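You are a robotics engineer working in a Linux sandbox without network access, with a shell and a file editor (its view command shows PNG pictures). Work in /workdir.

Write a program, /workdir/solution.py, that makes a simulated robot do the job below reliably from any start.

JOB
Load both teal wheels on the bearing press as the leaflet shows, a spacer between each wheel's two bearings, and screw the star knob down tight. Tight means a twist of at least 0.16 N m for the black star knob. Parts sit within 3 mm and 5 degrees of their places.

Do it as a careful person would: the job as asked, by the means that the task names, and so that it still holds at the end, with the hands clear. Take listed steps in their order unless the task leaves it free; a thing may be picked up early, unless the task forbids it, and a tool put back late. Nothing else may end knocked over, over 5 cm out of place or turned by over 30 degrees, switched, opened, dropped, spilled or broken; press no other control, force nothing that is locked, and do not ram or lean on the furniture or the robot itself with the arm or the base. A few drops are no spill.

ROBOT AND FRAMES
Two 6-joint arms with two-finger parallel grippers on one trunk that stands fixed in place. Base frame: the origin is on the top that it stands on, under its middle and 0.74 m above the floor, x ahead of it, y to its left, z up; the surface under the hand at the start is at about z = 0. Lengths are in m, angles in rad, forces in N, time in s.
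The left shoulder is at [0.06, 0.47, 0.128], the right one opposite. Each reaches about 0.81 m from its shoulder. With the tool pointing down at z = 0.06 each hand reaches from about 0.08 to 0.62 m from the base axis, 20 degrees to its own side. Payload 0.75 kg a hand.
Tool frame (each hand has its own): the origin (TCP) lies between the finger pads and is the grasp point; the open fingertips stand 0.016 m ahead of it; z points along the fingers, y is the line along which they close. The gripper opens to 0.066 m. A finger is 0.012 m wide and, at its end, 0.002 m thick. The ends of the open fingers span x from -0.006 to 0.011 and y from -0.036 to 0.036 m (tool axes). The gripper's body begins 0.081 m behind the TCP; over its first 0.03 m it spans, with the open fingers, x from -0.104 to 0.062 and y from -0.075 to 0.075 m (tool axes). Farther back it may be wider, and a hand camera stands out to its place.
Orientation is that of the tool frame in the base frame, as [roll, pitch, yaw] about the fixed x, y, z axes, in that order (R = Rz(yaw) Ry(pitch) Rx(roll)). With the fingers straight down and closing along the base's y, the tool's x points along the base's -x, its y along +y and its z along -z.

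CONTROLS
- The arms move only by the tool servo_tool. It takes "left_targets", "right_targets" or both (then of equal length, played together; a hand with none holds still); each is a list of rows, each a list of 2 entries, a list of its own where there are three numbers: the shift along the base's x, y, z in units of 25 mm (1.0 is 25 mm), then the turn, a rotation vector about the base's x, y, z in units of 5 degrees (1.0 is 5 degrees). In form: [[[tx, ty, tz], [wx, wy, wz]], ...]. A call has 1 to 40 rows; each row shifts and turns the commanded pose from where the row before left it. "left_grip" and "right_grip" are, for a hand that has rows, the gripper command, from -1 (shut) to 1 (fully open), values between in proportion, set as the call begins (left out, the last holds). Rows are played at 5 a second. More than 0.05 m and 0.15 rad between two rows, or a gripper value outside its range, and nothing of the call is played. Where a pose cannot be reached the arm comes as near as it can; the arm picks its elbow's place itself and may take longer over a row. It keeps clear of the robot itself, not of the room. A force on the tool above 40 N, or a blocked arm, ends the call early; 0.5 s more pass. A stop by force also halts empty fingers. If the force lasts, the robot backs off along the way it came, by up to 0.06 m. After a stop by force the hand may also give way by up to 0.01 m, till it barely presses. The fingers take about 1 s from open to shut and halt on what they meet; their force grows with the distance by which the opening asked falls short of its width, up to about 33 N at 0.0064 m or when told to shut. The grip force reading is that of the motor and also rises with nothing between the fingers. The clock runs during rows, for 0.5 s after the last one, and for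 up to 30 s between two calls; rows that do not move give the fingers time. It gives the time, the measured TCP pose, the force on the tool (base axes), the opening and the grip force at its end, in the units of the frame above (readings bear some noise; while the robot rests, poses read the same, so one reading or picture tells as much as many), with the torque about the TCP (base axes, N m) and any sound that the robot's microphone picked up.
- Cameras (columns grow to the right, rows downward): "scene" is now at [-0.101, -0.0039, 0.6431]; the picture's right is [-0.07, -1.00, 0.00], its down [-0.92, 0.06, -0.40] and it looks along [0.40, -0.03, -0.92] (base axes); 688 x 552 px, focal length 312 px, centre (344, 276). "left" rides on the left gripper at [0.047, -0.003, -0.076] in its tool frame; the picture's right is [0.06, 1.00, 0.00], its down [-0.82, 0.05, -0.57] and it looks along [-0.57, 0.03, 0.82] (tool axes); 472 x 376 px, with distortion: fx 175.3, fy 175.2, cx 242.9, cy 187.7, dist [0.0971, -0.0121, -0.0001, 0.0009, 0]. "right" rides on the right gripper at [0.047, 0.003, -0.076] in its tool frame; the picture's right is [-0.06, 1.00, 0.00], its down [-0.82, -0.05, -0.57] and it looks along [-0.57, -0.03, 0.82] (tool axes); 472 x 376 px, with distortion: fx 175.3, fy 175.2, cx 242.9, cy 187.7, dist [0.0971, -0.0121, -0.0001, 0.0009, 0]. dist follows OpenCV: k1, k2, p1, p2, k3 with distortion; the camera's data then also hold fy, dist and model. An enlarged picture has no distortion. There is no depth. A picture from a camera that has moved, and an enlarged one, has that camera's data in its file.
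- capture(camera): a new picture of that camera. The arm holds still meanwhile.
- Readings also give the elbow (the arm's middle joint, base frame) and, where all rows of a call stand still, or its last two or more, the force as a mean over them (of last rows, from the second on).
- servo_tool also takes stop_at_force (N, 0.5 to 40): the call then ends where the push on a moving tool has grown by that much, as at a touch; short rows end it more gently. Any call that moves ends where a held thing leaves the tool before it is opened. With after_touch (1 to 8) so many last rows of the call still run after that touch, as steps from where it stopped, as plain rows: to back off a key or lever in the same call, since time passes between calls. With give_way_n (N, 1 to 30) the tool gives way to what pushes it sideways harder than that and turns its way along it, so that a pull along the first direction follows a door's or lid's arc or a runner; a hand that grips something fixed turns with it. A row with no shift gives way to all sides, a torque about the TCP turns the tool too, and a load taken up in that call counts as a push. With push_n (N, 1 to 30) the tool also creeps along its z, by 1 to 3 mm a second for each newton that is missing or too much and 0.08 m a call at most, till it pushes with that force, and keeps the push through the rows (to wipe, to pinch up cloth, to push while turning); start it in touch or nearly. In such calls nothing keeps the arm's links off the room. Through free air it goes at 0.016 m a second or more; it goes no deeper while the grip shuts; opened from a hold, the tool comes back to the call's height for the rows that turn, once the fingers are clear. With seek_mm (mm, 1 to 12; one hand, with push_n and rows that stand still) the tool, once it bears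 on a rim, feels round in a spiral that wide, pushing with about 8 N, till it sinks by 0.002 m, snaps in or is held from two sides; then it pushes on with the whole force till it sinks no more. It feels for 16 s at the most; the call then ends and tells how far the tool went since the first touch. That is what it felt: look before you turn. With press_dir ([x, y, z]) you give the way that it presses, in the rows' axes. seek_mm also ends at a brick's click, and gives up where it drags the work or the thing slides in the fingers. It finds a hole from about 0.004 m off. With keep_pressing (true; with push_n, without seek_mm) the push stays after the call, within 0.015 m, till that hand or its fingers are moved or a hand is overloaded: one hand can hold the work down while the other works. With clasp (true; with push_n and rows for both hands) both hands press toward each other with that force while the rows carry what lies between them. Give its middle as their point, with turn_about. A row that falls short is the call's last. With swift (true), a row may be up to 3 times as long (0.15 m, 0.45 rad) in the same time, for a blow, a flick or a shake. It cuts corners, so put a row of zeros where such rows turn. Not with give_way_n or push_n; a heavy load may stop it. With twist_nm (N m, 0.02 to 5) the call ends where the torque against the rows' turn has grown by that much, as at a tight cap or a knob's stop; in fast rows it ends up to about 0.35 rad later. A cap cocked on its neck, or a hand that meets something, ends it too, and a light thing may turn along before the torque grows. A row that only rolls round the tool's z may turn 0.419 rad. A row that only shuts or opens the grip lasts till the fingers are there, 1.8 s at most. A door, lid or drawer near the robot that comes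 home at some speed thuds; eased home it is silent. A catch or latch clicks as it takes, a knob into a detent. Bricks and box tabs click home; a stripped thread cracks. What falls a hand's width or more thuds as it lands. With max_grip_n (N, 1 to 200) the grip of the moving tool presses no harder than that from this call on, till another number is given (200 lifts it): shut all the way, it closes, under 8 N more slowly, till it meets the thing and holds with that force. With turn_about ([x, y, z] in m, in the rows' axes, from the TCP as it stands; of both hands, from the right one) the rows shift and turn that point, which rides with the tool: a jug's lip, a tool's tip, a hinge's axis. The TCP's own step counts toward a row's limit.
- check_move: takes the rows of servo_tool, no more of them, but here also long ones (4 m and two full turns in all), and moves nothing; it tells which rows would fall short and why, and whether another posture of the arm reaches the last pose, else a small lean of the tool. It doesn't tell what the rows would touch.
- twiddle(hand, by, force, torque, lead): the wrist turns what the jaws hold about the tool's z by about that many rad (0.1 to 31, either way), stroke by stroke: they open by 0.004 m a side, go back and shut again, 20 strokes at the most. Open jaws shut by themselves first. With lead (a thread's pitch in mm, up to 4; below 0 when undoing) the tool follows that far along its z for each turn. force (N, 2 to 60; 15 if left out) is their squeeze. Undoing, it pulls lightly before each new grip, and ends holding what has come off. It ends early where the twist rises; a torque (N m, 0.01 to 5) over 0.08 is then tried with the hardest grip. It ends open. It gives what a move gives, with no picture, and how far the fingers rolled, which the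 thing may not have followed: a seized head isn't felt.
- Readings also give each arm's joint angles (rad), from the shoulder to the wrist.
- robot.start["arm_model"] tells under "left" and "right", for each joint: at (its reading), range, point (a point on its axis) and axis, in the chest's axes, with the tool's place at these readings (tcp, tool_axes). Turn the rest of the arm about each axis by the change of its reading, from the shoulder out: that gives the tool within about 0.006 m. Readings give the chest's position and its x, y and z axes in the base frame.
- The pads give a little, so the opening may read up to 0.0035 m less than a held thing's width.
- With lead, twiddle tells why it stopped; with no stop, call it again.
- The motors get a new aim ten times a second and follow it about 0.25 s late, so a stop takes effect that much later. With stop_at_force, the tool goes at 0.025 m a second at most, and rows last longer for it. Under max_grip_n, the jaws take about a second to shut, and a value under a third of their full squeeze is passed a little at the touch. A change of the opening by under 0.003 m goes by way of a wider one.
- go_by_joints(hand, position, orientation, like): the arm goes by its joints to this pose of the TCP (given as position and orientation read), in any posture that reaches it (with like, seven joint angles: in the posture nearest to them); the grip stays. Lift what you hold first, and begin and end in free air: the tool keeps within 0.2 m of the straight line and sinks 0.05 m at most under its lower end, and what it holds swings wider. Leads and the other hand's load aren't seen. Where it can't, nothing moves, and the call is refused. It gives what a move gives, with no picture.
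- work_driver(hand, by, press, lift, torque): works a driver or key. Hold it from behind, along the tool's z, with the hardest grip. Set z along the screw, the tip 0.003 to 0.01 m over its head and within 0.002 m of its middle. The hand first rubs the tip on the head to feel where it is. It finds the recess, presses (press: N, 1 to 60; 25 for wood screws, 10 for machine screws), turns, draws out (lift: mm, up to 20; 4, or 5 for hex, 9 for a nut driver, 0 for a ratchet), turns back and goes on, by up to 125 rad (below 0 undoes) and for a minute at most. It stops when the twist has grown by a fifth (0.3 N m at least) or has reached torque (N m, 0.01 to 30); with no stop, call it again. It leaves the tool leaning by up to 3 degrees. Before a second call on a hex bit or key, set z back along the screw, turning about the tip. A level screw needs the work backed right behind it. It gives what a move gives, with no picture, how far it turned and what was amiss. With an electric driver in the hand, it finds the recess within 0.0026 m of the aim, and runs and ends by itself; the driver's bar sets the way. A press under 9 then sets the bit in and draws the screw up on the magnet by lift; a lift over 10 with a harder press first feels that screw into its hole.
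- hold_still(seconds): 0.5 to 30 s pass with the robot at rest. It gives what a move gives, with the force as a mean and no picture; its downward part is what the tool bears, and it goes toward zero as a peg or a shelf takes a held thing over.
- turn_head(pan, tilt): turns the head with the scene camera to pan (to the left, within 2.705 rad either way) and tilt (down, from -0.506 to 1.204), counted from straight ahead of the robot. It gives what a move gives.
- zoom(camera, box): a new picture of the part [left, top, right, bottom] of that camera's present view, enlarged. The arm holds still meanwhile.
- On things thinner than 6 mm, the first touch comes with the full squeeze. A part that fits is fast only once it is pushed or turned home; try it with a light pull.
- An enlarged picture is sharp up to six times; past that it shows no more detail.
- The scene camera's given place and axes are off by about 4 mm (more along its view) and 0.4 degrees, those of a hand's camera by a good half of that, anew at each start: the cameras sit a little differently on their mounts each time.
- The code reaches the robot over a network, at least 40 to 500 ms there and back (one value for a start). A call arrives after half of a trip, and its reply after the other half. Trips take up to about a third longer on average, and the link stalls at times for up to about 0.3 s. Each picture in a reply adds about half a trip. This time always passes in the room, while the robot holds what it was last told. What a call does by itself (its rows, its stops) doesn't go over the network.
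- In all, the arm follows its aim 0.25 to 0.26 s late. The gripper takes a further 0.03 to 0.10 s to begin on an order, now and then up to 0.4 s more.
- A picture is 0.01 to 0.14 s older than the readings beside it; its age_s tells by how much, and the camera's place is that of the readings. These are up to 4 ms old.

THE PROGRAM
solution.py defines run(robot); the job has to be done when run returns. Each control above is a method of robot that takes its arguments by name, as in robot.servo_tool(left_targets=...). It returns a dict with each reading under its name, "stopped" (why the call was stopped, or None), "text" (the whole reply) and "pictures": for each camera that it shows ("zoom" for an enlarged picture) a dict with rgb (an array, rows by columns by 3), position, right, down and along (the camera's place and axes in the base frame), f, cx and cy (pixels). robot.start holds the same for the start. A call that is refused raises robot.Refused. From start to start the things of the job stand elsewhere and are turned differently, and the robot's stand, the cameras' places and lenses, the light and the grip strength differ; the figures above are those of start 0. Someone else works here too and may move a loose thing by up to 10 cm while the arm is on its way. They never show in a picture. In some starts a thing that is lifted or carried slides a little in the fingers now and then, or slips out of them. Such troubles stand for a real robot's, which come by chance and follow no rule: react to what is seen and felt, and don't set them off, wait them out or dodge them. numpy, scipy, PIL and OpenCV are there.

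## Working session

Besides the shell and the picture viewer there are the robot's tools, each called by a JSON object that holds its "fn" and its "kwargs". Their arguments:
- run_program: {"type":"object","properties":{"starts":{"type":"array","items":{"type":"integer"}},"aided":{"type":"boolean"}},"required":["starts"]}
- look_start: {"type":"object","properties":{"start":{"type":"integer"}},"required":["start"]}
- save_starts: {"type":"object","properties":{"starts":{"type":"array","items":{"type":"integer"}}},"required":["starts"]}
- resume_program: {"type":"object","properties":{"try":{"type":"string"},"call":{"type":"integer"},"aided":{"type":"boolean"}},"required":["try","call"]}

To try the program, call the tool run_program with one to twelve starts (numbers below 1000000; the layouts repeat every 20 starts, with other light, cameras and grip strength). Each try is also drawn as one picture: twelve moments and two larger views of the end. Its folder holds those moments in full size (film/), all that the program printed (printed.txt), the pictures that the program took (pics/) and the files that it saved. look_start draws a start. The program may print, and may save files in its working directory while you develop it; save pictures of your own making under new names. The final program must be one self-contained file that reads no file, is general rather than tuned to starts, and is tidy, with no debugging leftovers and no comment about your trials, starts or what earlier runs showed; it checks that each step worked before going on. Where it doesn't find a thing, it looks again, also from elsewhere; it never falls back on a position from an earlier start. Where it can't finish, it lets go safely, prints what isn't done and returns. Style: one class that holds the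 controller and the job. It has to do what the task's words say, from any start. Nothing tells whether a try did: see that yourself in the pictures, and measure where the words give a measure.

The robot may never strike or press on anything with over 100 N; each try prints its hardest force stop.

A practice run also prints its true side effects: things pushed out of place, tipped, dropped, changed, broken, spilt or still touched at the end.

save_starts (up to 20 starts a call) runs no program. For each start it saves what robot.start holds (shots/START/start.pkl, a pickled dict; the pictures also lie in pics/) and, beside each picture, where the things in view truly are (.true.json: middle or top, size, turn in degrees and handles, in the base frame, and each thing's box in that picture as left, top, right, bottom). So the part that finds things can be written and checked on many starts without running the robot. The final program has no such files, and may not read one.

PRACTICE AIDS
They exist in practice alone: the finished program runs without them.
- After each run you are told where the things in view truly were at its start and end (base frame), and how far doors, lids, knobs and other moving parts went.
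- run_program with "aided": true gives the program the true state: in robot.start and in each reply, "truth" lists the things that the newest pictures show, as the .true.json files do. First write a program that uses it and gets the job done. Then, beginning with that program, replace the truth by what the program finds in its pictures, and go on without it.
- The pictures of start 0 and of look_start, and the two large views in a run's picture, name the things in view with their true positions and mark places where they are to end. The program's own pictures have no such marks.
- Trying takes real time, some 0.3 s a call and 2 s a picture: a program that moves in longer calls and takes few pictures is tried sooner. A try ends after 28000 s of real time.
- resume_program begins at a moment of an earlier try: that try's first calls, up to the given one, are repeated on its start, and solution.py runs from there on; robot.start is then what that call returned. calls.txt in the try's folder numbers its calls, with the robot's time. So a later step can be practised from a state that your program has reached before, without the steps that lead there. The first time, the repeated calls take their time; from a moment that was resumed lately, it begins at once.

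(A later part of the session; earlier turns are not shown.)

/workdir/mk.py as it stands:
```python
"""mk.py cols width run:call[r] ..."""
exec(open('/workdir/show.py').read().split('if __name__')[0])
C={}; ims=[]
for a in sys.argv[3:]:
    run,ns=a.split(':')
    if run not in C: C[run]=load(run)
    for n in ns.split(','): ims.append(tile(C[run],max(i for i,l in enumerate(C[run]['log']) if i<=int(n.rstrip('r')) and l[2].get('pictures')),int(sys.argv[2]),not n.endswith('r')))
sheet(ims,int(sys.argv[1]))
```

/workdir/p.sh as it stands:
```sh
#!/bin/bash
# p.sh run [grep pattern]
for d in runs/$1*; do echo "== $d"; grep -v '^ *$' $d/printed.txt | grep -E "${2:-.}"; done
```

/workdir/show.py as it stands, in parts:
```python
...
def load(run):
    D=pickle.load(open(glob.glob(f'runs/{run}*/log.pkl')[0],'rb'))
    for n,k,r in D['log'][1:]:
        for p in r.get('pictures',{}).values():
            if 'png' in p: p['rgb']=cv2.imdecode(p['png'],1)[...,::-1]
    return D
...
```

```bash
cd /workdir; ./p.sh 033 'DROP|TROUBLE|FOUND|SET DOWN|END|FAIL|STOP|---|on rod' | cut -c1-150 | awk '{print}' | uniq | head -190
```

```text
== runs/033_start1
[29 59s] --- bearing right [ 211.2 -207.6   29. ] tilt [0. 0.]
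[69 129s] on rod bearing [-1.2  -0.74  2.12] 0.82 ray -3.6
[69 129s] --- spacer right [ 211.5 -267.    32. ] tilt [0. 0.]
[99 179s] on rod spacer [-2.12 -1.73  7.39] 0.68 ray -3.3
[99 179s] --- wheel right [ 336. -226.   52.] tilt [0. 0.]
[138 240s] on rod wheel [-0.67 -0.71 -0.58] 0.95 ray -4.2
[138 240s] --- bearing left [209.4 172.2  29. ] tilt [0. 0.]
[162 282s] DROP bearing [204.  166.3 184.1]
[162 282s] TROUBLE the hand was stopped as it rose
[174 298s] on rod bearing [-0.52 -0.51 -3.97] 0.21 ray -4.7
[174 298s] --- bearing left [179.4 152.4  29. ] tilt [0. 0.]
[214 361s] TROUBLE the bearing doesn't show where it should be
[224 367s] SET DOWN [258. 274.  19.] lean 27
  [227] STOP servo_tool stopped in row 13 (left hand): the force on the tool changed by as muc
[229 415s] --- bearing left [258. 274.  19.] tilt [ 0. -0.]
  [247] STOP servo_tool stopped in row 7 (left hand): the force on the tool changed by as much
[266 473s] on rod bearing [ 0.61 -2.33 -0.06] 0.80 ray 8.3
[276 493s] on rod bearing [ 0.56 -1.7  -4.54] 0.81 ray 2.2
[276 493s] --- drift left [135.07 231.94  22.  ] tilt [-2.81 -1.85]
[284 508s] TROUBLE the drift doesn't show where it should be
[293 514s] --- drift right [ 132.1  -170.99   22.  ] tilt [-2.3   1.89]
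[323 572s] on rod drift [-0.89 -1.28  2.09] 0.54 ray -3.3
[323 572s] --- bearing right [ 211.2 -147.6   29. ] tilt [0. 0.]
[339 597s] DROP bearing [206.  -28.6 173.1]
[339 597s] TROUBLE the arm was stopped on its way
[351 616s] on rod bearing [-0.66  1.3  33.24] 0.14 ray 35.5
[429 700s] FOUND {'kind': 'bearing', 'place': array([ 0.33, -0.23,  0.05]), 'axes': array([[-0.55, -0.53,  0.64],
[429 700s] --- bearing left [210.  112.2  29. ] tilt [0. 0.]
[472 772s] on rod bearing [-1.51  0.09  3.75] 0.80 ray -0.7
[472 772s] --- spacer left [208.5 231.5  32. ] tilt [0. 0.]
[515 834s] on rod spacer [-1.48  1.27  6.48] 0.66 ray 0.6
[515 834s] --- wheel left [334. 192.  52.] tilt [0. 0.]
  [542] STOP servo_tool stopped in row 7 (left hand): the held thing left the tool; the comman
[542 880s] TROUBLE the hand was stopped as it rose
[545 885s] DROP wheel [262.1 223.  225. ]
[545 885s] TROUBLE the arm was stopped on its way
[560 912s] on rod wheel [-0.67  0.08 13.48] 0.17 ray 12.5
[560 912s] --- wheel left [322. 196.  52.] tilt [0. 0.]
[591 965s] SET DOWN [308. 305.  36.] lean 21
  [596] STOP servo_tool stopped in row 8 (left hand): the force on the tool changed by as much
[598 998s] --- wheel left [308. 305.  36.] tilt [ 0. -0.]
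[650 1073s] on rod wheel [ 0.53 -2.18 -6.79] 0.95 ray 0.1
[733 1179s] FOUND {'kind': 'bearing', 'place': array([ 0.33, -0.23,  0.05]), 'axes': array([[-0.57, -0.53,  0.63],
[733 1179s] TROUBLE no bearing is in reach
[823 1297s] FOUND {'kind': 'bearing', 'place': array([ 0.33, -0.23,  0.05]), 'axes': array([[-0.15, -0.76,  0.63],
[823 1297s] TROUBLE no bearing is in reach
[914 1413s] FOUND {'kind': 'bearing', 'place': array([ 0.33, -0.23,  0.05]), 'axes': array([[-0.18, -0.76,  0.63],
[914 1413s] TROUBLE no bearing is in reach
[1004 1529s] FOUND {'kind': 'bearing', 'place': array([ 0.33, -0.23,  0.05]), 'axes': array([[-0.16, -0.76,  0.63],
[1004 1529s] TROUBLE no bearing is in reach
[1096 1647s] FOUND {'kind': 'bearing', 'place': array([ 0.33, -0.23,  0.05]), 'axes': array([[-0.56, -0.54,  0.63],
[1096 1647s] TROUBLE no bearing is in reach
[1187 1765s] FOUND {'kind': 'bearing', 'place': array([ 0.33, -0.23,  0.05]), 'axes': array([[-0.16, -0.76,  0.63],
[1187 1765s] TROUBLE no bearing is in reach
[1279 1884s] FOUND {'kind': 'bearing', 'place': array([ 0.33, -0.23,  0.05]), 'axes': array([[ 0.29, -0.73,  0.62],
[1279 1884s] TROUBLE no bearing is in reach
[1374 2006s] FOUND {'kind': 'bearing', 'place': array([ 0.33, -0.23,  0.05]), 'axes': array([[-0.58, -0.51,  0.64],
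[1374 2006s] TROUBLE no bearing is in reach
[1463 2126s] FOUND {'kind': 'bearing', 'place': array([ 0.33, -0.23,  0.05]), 'axes': array([[ 0.26, -0.73,  0.64],
[1463 2126s] TROUBLE no bearing is in reach
[1464 2133s] END 8
== runs/033_start14
[29 60s] --- bearing left [191.4 190.8  29. ] tilt [0. 0.]
[47 95s] DROP bearing [209.   26.1 173.3]
[47 95s] TROUBLE the arm was stopped on its way
[59 114s] on rod bearing [-1.    0.38 22.79] 0.07 ray 18.8
[59 114s] --- bearing left [220.2  16.8  29. ] tilt [0. 0.]
[92 162s] TROUBLE the bearing doesn't show where it should be
[102 168s] SET DOWN [290. 347.  19.] lean 27
  [105] STOP servo_tool stopped in row 13 (left hand): the force on the tool changed by as muc
[107 216s] --- bearing left [290. 347.  19.] tilt [-0.  0.]
  [120] STOP servo_tool stopped in row 7 (left hand): the force on the tool changed by as much
[144 276s] on rod bearing [-0.41  0.39  0.44] 0.80 ray -1.7
[144 276s] --- spacer right [ 192.5 -243.5   32. ] tilt [0. 0.]
[165 314s] DROP spacer [204.2 -84.8 185.4]
[165 314s] TROUBLE the arm was stopped on its way
[178 334s] on rod spacer [-0.15  0.53 -7.85] 0.29 ray -6.1
[182 336s] FOUND {'kind': 'spacer', 'place': array([ 0.21, -0.13,  0.03]), 'axes': array([[1., 0., 0.],
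[182 336s] --- spacer right [ 213.11 -132.86   29.4 ] tilt [0. 0.]
  [195] STOP servo_tool stopped in row 7 (right hand): the force on the tool changed by as muc
[196 357s] TROUBLE the fingers didn't get down beside the spacer
[205 363s] --- spacer left [ 204.5 -139.    32. ] tilt [0. 0.]
[218 392s] TROUBLE the fingers didn't get down beside the spacer
[227 400s] --- spacer right [ 204. -139.   32.] tilt [0. 0.]
[247 443s] TROUBLE the fingers didn't close on the spacer
[258 458s] --- spacer right [ 204.5 -138.5   32. ] tilt [0. 0.]
[291 522s] on rod spacer [-0.37 -0.1   1.85] 0.70 ray 0.8
[291 522s] --- wheel left [312. 210.  52.] tilt [0. 0.]
[316 562s] DROP wheel [230.5  13.6 173. ]
[316 562s] TROUBLE the arm was stopped on its way
[328 581s] on rod wheel [ 1.14 -1.19  1.21] 0.05 ray 6.8
[328 581s] --- wheel left [104.  -4.  52.] tilt [0. 0.]
[336 599s] TROUBLE a pose is out of the arm's reach
[346 611s] --- wheel right [104.  -4.  52.] tilt [0. 0.]
[365 653s] SET DOWN [365. -20.  36.] lean 25
[372 686s] --- wheel right [365. -20.  36.] tilt [ 0. -0.]
[419 756s] on rod wheel [ 0.13  0.79 -0.41] 0.96 ray 1.2
[419 756s] --- bearing right [ 192.6 -184.2   29. ] tilt [0. 0.]
[441 791s] DROP bearing [230.4   4.4 163.5]
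[441 791s] TROUBLE the arm was stopped on its way
[453 810s] on rod bearing [  1.06   2.24 -18.38] 0.42 ray -8.1
[458 819s] FOUND {'kind': 'bearing', 'place': array([0.21, 0.  , 0.08]), 'lying': True, 'axes': array([[ 0.97, -0.25,  0.  ],
[458 819s] --- bearing left [210.13   4.89  81.05] tilt [0. 0.]
[464 834s] TROUBLE the bearing isn't where it was
[479 862s] FOUND {'kind': 'bearing', 'place': array([0.21, 0.  , 0.08]), 'lying': True, 'axes': array([[ 0.27,  0.96,  0.  ],
[479 862s] --- bearing right [210.58   0.78  81.05] tilt [0. 0.]
[488 885s] TROUBLE a pose is out of the arm's reach
[502 910s] FOUND {'kind': 'bearing', 'place': array([0.21, 0.  , 0.08]), 'lying': True, 'axes': array([[ 0.97, -0.25,  0.  ],
[502 910s] --- bearing left [210.21   4.38  81.05] tilt [0. 0.]
[508 925s] TROUBLE the bearing isn't where it was
[523 953s] FOUND {'kind': 'bearing', 'place': array([0.21, 0.  , 0.08]), 'lying': True, 'axes': array([[ 0.97, -0.25,  0.  ],
[523 953s] --- bearing left [210.08   4.48  81.05] tilt [0. 0.]
[537 984s] TROUBLE the left hand has no way to take the bearing
[553 1016s] FOUND {'kind': 'bearing', 'place': array([0.21, 0.  , 0.08]), 'lying': True, 'axes': array([[ 0.97, -0.25,  0.  ],
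[553 1016s] --- bearing left [210.32   4.53  81.05] tilt [0. 0.]
[559 1031s] TROUBLE the bearing isn't where it was
[574 1060s] FOUND {'kind': 'bearing', 'place': array([0.21, 0.  , 0.08]), 'lying': True, 'axes': array([[ 0.97, -0.25,  0.  ],
[574 1060s] --- bearing left [210.17   4.51  81.05] tilt [0. 0.]
[585 1084s] TROUBLE the bearing isn't where it was
[600 1111s] FOUND {'kind': 'bearing', 'place': array([0.21, 0.  , 0.08]), 'lying': True, 'axes': array([[ 0.97, -0.25,  0.  ],
[600 1111s] --- bearing left [210.65   4.54  81.05] tilt [0. 0.]
[606 1126s] TROUBLE the bearing isn't where it was
[621 1153s] FOUND {'kind': 'bearing', 'place': array([0.21, 0.  , 0.08]), 'lying': True, 'axes': array([[ 0.97, -0.24,  0.  ],
[621 1153s] --- bearing left [209.96   4.59  81.05] tilt [0. 0.]
[634 1180s] TROUBLE the bearing isn't where it was
[639 1198s] END 3
== runs/033_start17
[29 59s] --- bearing left [255.  198.6  29. ] tilt [0. 0.]
[69 130s] on rod bearing [-0.24 -0.03  0.48] 0.81 ray -0.2
[69 130s] --- spacer left [253.5 258.   32. ] tilt [0. 0.]
[88 163s] DROP spacer [267.9 104.9 188.2]
[88 163s] TROUBLE the arm was stopped on its way
[101 184s] on rod spacer [ 0.99 -0.18 71.36] 0.17 ray 73.8
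[101 184s] --- spacer left [263. 188.  32.] tilt [0. 0.]
[134 238s] on rod spacer [-1.33  0.28  3.35] 0.61 ray -1.8
[134 238s] --- wheel left [378. 218.  52.] tilt [0. 0.]
[173 301s] on rod wheel [ 0.47 -0.21 -1.74] 0.96 ray 0.1
[173 301s] --- bearing right [ 258.  -179.4   29. ] tilt [0. 0.]
[200 348s] DROP bearing [260.6  -5.8 170.6]
[200 348s] TROUBLE the arm was stopped on its way
[212 366s] on rod bearing [-0.57 -0.45 -8.06] 0.24 ray -10.6
[235 385s] FOUND {'kind': 'bearing', 'place': array([ 0.27, -0.  ,  0.08]), 'lying': True, 'axes': array([[ 0.73, -0.69,  0.  ],
[235 385s] --- bearing right [274.3   -4.61  81.57] tilt [0. 0.]
[240 396s] TROUBLE the bearing isn't where it was
[272 432s] FOUND {'kind': 'bearing', 'place': array([ 0.27, -0.01,  0.08]), 'lying': True, 'axes': array([[ 0.72, -0.69,  0.  ],
[272 432s] --- bearing left [274.92  -5.32  81.57] tilt [0. 0.]
[278 447s] TROUBLE the bearing isn't where it was
[306 486s] FOUND {'kind': 'bearing', 'place': array([ 0.28, -0.  ,  0.08]), 'lying': True, 'axes': array([[ 0.72, -0.7 ,  0.  ],
[306 486s] --- bearing left [278.59  -3.56  81.57] tilt [0. 0.]
[312 503s] TROUBLE the bearing isn't where it was
[346 546s] FOUND {'kind': 'bearing', 'place': array([ 0.27, -0.01,  0.08]), 'lying': True, 'axes': array([[ 0.72, -0.69,  0.  ],
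[346 546s] --- bearing right [274.13  -5.29  81.57] tilt [0. 0.]
[351 558s] TROUBLE the bearing isn't where it was
[375 588s] FOUND {'kind': 'bearing', 'place': array([ 0.28, -0.  ,  0.08]), 'lying': True, 'axes': array([[ 0.72, -0.7 ,  0.  ],
[375 588s] --- bearing left [278.45  -3.39  81.57] tilt [0. 0.]
[381 604s] TROUBLE the bearing isn't where it was
[415 648s] FOUND {'kind': 'bearing', 'place': array([ 0.27, -0.01,  0.08]), 'lying': True, 'axes': array([[ 0.73, -0.69,  0.  ],
[415 648s] --- bearing left [274.1   -5.05  81.57] tilt [0. 0.]
[421 664s] TROUBLE the bearing isn't where it was
[455 708s] FOUND {'kind': 'bearing', 'place': array([ 0.27, -0.01,  0.08]), 'lying': True, 'axes': array([[ 0.72, -0.69,  0.  ],
[455 708s] --- bearing left [274.97  -5.36  81.57] tilt [0. 0.]
[461 724s] TROUBLE the bearing isn't where it was
[495 769s] FOUND {'kind': 'bearing', 'place': array([ 0.27, -0.01,  0.08]), 'lying': True, 'axes': array([[ 0.73, -0.69,  0.  ],
[495 769s] --- bearing right [274.97  -5.52  81.57] tilt [0. 0.]
[500 780s] TROUBLE the bearing isn't where it was
[502 788s] END 3
== runs/033_start2
[30 61s] --- bearing left [258.6 222.6  29. ] tilt [0. 0.]
[67 129s] on rod bearing [-0.07  0.21 -0.09] 0.81 ray -0.7
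[67 129s] --- spacer left [259.  282.5  32. ] tilt [0. 0.]
[100 187s] on rod spacer [-1.3   1.43  5.47] 0.65 ray -1.4
[100 187s] --- wheel left [382. 242.  52.] tilt [0. 0.]
[129 247s] DROP wheel [283.8  63.2 185. ]
[129 247s] TROUBLE the arm was stopped on its way
[141 263s] on rod wheel [-0.85 -2.24 46.44] 0.07 ray 45.6
[237 415s] TROUBLE a wheel is nowhere to be seen
[343 584s] TROUBLE a wheel is nowhere to be seen
[449 754s] TROUBLE a wheel is nowhere to be seen
[555 924s] TROUBLE a wheel is nowhere to be seen
[661 1095s] TROUBLE a wheel is nowhere to be seen
[767 1264s] TROUBLE a wheel is nowhere to be seen
[873 1435s] TROUBLE a wheel is nowhere to be seen
[979 1604s] TROUBLE a wheel is nowhere to be seen
[982 1612s] END 2
```

```bash
cd /workdir && ./p.sh 033_start1 | sed -n '/^== runs.033_start1$/,/^\[293 /p' | sed -n '/^\[174 /,$p' | cut -c1-130 | grep -v '  tip' | head -40; ./p.sh 033_start14 | sed -n '/^\[59 /,/^\[291 /p' | cut -c1-130| grep -v '  tip' | head -70
```

```text
[174 298s] on rod bearing [-0.52 -0.51 -3.97] 0.21 ray -4.7
[174 298s] --- bearing left [179.4 152.4  29. ] tilt [0. 0.]
[178 304s]   examine bearing [189.17 135.13  28.4 ] tilt [-0.02  1.05] 1.00
[179 304s]   az -26 False
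[187 316s]   down [-0.02  1.05  1.01]
[190 320s] held [-1.78 -0.05  0.98] [0.11 0.19] 20.7
[213 361s] entered 1.6 aim [-0.25  0.65]
Step 4: the bearing doesn't show where it should be.
[214 361s] TROUBLE the bearing doesn't show where it should be
[223 367s] survey [238.37  -5.87  42.5 ] wh[334 192] dr[135 231] dr[ 132 -170] be[210 112] be[ 211 -147] sp[208 231] kn[ 288 -338]
[224 367s] SET DOWN [258. 274.  19.] lean 27
  [227] STOP servo_tool stopped in row 13 (left hand): the force on the tool changed by as muc
[229 415s] --- bearing left [258. 274.  19.] tilt [ 0. -0.]
[233 420s]   examine bearing [260.66 273.76  26.15] tilt [ 0.51 -2.05] 1.00
[234 420s]   az -16 False
  [247] STOP servo_tool stopped in row 7 (left hand): the force on the tool changed by as much
[247 442s]   down [-1.27  0.98  1.21]
[250 446s] held [-0.58  0.04  1.6 ] [-0.09  0.13] 21.0
[259 463s] entered 12.5 aim [-0.25  0.65]
[260 466s] release at 11.2 0
[266 473s] on rod bearing [ 0.61 -2.33 -0.06] 0.80 ray 8.3
[276 493s] on rod bearing [ 0.56 -1.7  -4.54] 0.81 ray 2.2
[276 493s] --- drift left [135.07 231.94  22.  ] tilt [-2.81 -1.85]
[280 502s]   examine drift [146.84 209.55  26.97] tilt [-1.78  4.9 ] 0.93
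[281 502s]   az -44 False
Step 5: the drift doesn't show where it should be.
[284 508s] TROUBLE the drift doesn't show where it should be
[293 514s] survey [238.36  -5.86  42.5 ] wh[334 192] dr[135 231] dr[ 132 -170] be[210 112] be[ 211 -147] sp[208 231] kn[ 288 -338]
[59 114s] on rod bearing [-1.    0.38 22.79] 0.07 ray 18.8
[59 114s] --- bearing left [220.2  16.8  29. ] tilt [0. 0.]
[63 119s]   examine bearing [218.72  19.34  36.34] tilt [-0.04 -0.09] 1.00
[64 119s]   az -42 False
[69 126s]   down [-0.27 -1.75  1.6 ]
[72 130s] held [-3.05  0.05  0.78] [0.13 0.18] 21.0
[91 162s] entered 2.4 aim [-0.25  0.65]
Step 1: the bearing doesn't show where it should be.
[92 162s] TROUBLE the bearing doesn't show where it should be
[101 168s] survey [234.    3.   42.5] wh[ 314 -202] wh[312 210] dr[276 114] dr[ 125 -238] be[ 192 -184] be[191 131] be[ 192 -125] 
[102 168s] SET DOWN [290. 347.  19.] lean 27
  [105] STOP servo_tool stopped in row 13 (left hand): the force on the tool changed by as muc
[107 216s] --- bearing left [290. 347.  19.] tilt [-0.  0.]
[111 222s]   examine bearing [288.48 347.79  21.03] tilt [-0.96  0.58] 1.00
[112 222s]   az 16 False
  [120] STOP servo_tool stopped in row 7 (left hand): the force on the tool changed by as much
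[120 236s]   down [ 0.41 -0.35  1.41]
[123 240s] held [-2.23  0.08  0.78] [ 0.06 -0.15] 20.6
[137 265s] entered 12.9 aim [-0.25  0.65]
[138 268s] release at 8.5 0
[144 276s] on rod bearing [-0.41  0.39  0.44] 0.80 ray -1.7
[144 276s] --- spacer right [ 192.5 -243.5   32. ] tilt [0. 0.]
[149 290s]   examine spacer [ 196.35 -233.     39.66] tilt [-1.72  4.17] 0.74
[149 290s]   spacer on peg True size says 22.3
[150 290s]   az 31 False
[158 303s]   down [-1.19 -0.61  0.81]
[161 307s] held [0.2  0.04 1.  ] [-0.09 -0.18] 11.4
[165 314s] DROP spacer [204.2 -84.8 185.4]
Step 2: the arm was stopped on its way.
[165 314s] TROUBLE the arm was stopped on its way
[173 318s] survey [234.    3.   42.5] wh[ 314 -202] wh[312 210] dr[276 114] dr[ 125 -238] be[ 192 -184] be[191 131] be[ 192 -125] 
[178 334s] on rod spacer [-0.15  0.53 -7.85] 0.29 ray -6.1
[182 336s]   examine spacer [ 213.96 -133.23   23.53] tilt [-0.2  -1.67] 0.65
[182 336s]   spacer on peg False size says 6.1
[182 336s] FOUND {'kind': 'spacer', 'place': array([ 0.21, -0.13,  0.03]), 'axes': array([[1., 0., 0.],
       [0., 1., 0.],
       [0., 0., 1.]])}
[182 336s] --- spacer right [ 213.11 -132.86   29.4 ] tilt [0. 0.]
[186 342s]   examine spacer [ 214.36 -126.63   25.8 ] tilt [ 0.76 -1.09] 0.75
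[186 342s]   spacer on peg False size says 8.4
[187 342s]   az 352 False
  [195] STOP servo_tool stopped in row 7 (right hand): the force on the tool changed by as muc
[196 357s]   down [6.63 2.94 4.59]
Step 2: the fingers didn't get down beside the spacer.
[196 357s] TROUBLE the fingers didn't get down beside the spacer
[205 363s] survey [234.    3.   42.5] wh[ 314 -202] wh[312 210] dr[276 114] dr[ 125 -238] be[191 131] be[ 192 -184] sp[ 204 -139] 
[205 363s] --- spacer left [ 204.5 -139.    32. ] tilt [0. 0.]
[209 379s]   examine spacer [ 210.03 -139.99   22.37] tilt [ 3.63 -1.  ] 0.79
[209 379s]   spacer on peg False size says 11.8
[210 379s]   az 297 False
[218 392s]   down [-0.03 -2.38  4.56]
Step 2: the fingers didn't get down beside the spacer.
[218 392s] TROUBLE the fingers didn't get down beside the spacer
[227 400s] survey [234.    3.   42.5] wh[ 314 -202] wh[312 210] dr[276 114] dr[ 125 -238] be[191 131] be[ 192 -184] sp[ 204 -139] 
[227 400s] --- spacer right [ 204. -139.   32.] tilt [0. 0.]
[233 422s]   examine spacer [ 203.26 -148.99   12.83] tilt [0.03 2.22] 0.66
[233 422s]   spacer on peg False size says -4.6
[234 422s]   az 113 False
[245 440s]   down [-0.11  0.93  0.2 ]
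Step 2: the fingers didn't close on the spacer.
[247 443s] TROUBLE the fingers didn't close on the spacer
[258 458s] survey [234.    3.   42.5] wh[ 314 -202] wh[312 210] dr[276 114] dr[ 125 -237] be[ 192 -184] be[191 131] sp[ 204 -138] 
[258 458s] --- spacer right [ 204.5 -138.5   32. ] tilt [0. 0.]
[264 475s]   examine spacer [ 218.69 -131.28   24.38] tilt [ 0.26 -1.07] 0.66
[264 475s]   spacer on peg False size says 7.0
[265 475s]   az 308 False
[270 484s]   down [0.17 0.98 0.79]
[273 488s] held [-0.39 -0.01  0.69] [ 0.02 -0.03] 11.4
[284 511s] entered 10.4 aim [-0.24 -0.66]
[285 514s] release at 4.9 0
```

```bash
cd /workdir && sed -i "s#glob.glob(f'runs/{run}\*/log.pkl')\[0\]#(glob.glob(f'runs/{run}/log.pkl')+glob.glob(f'runs/{run}*/log.pkl'))[0]#" show.py && python3 mk.py 6 300 033_start1:180,190,200,208,214,214r,281,284,284r,429 033_start14:66,75,80,92,92r,187,194,212,217,458 033_start2:141r,143r,146r,150r
```

```text
(no output)
```

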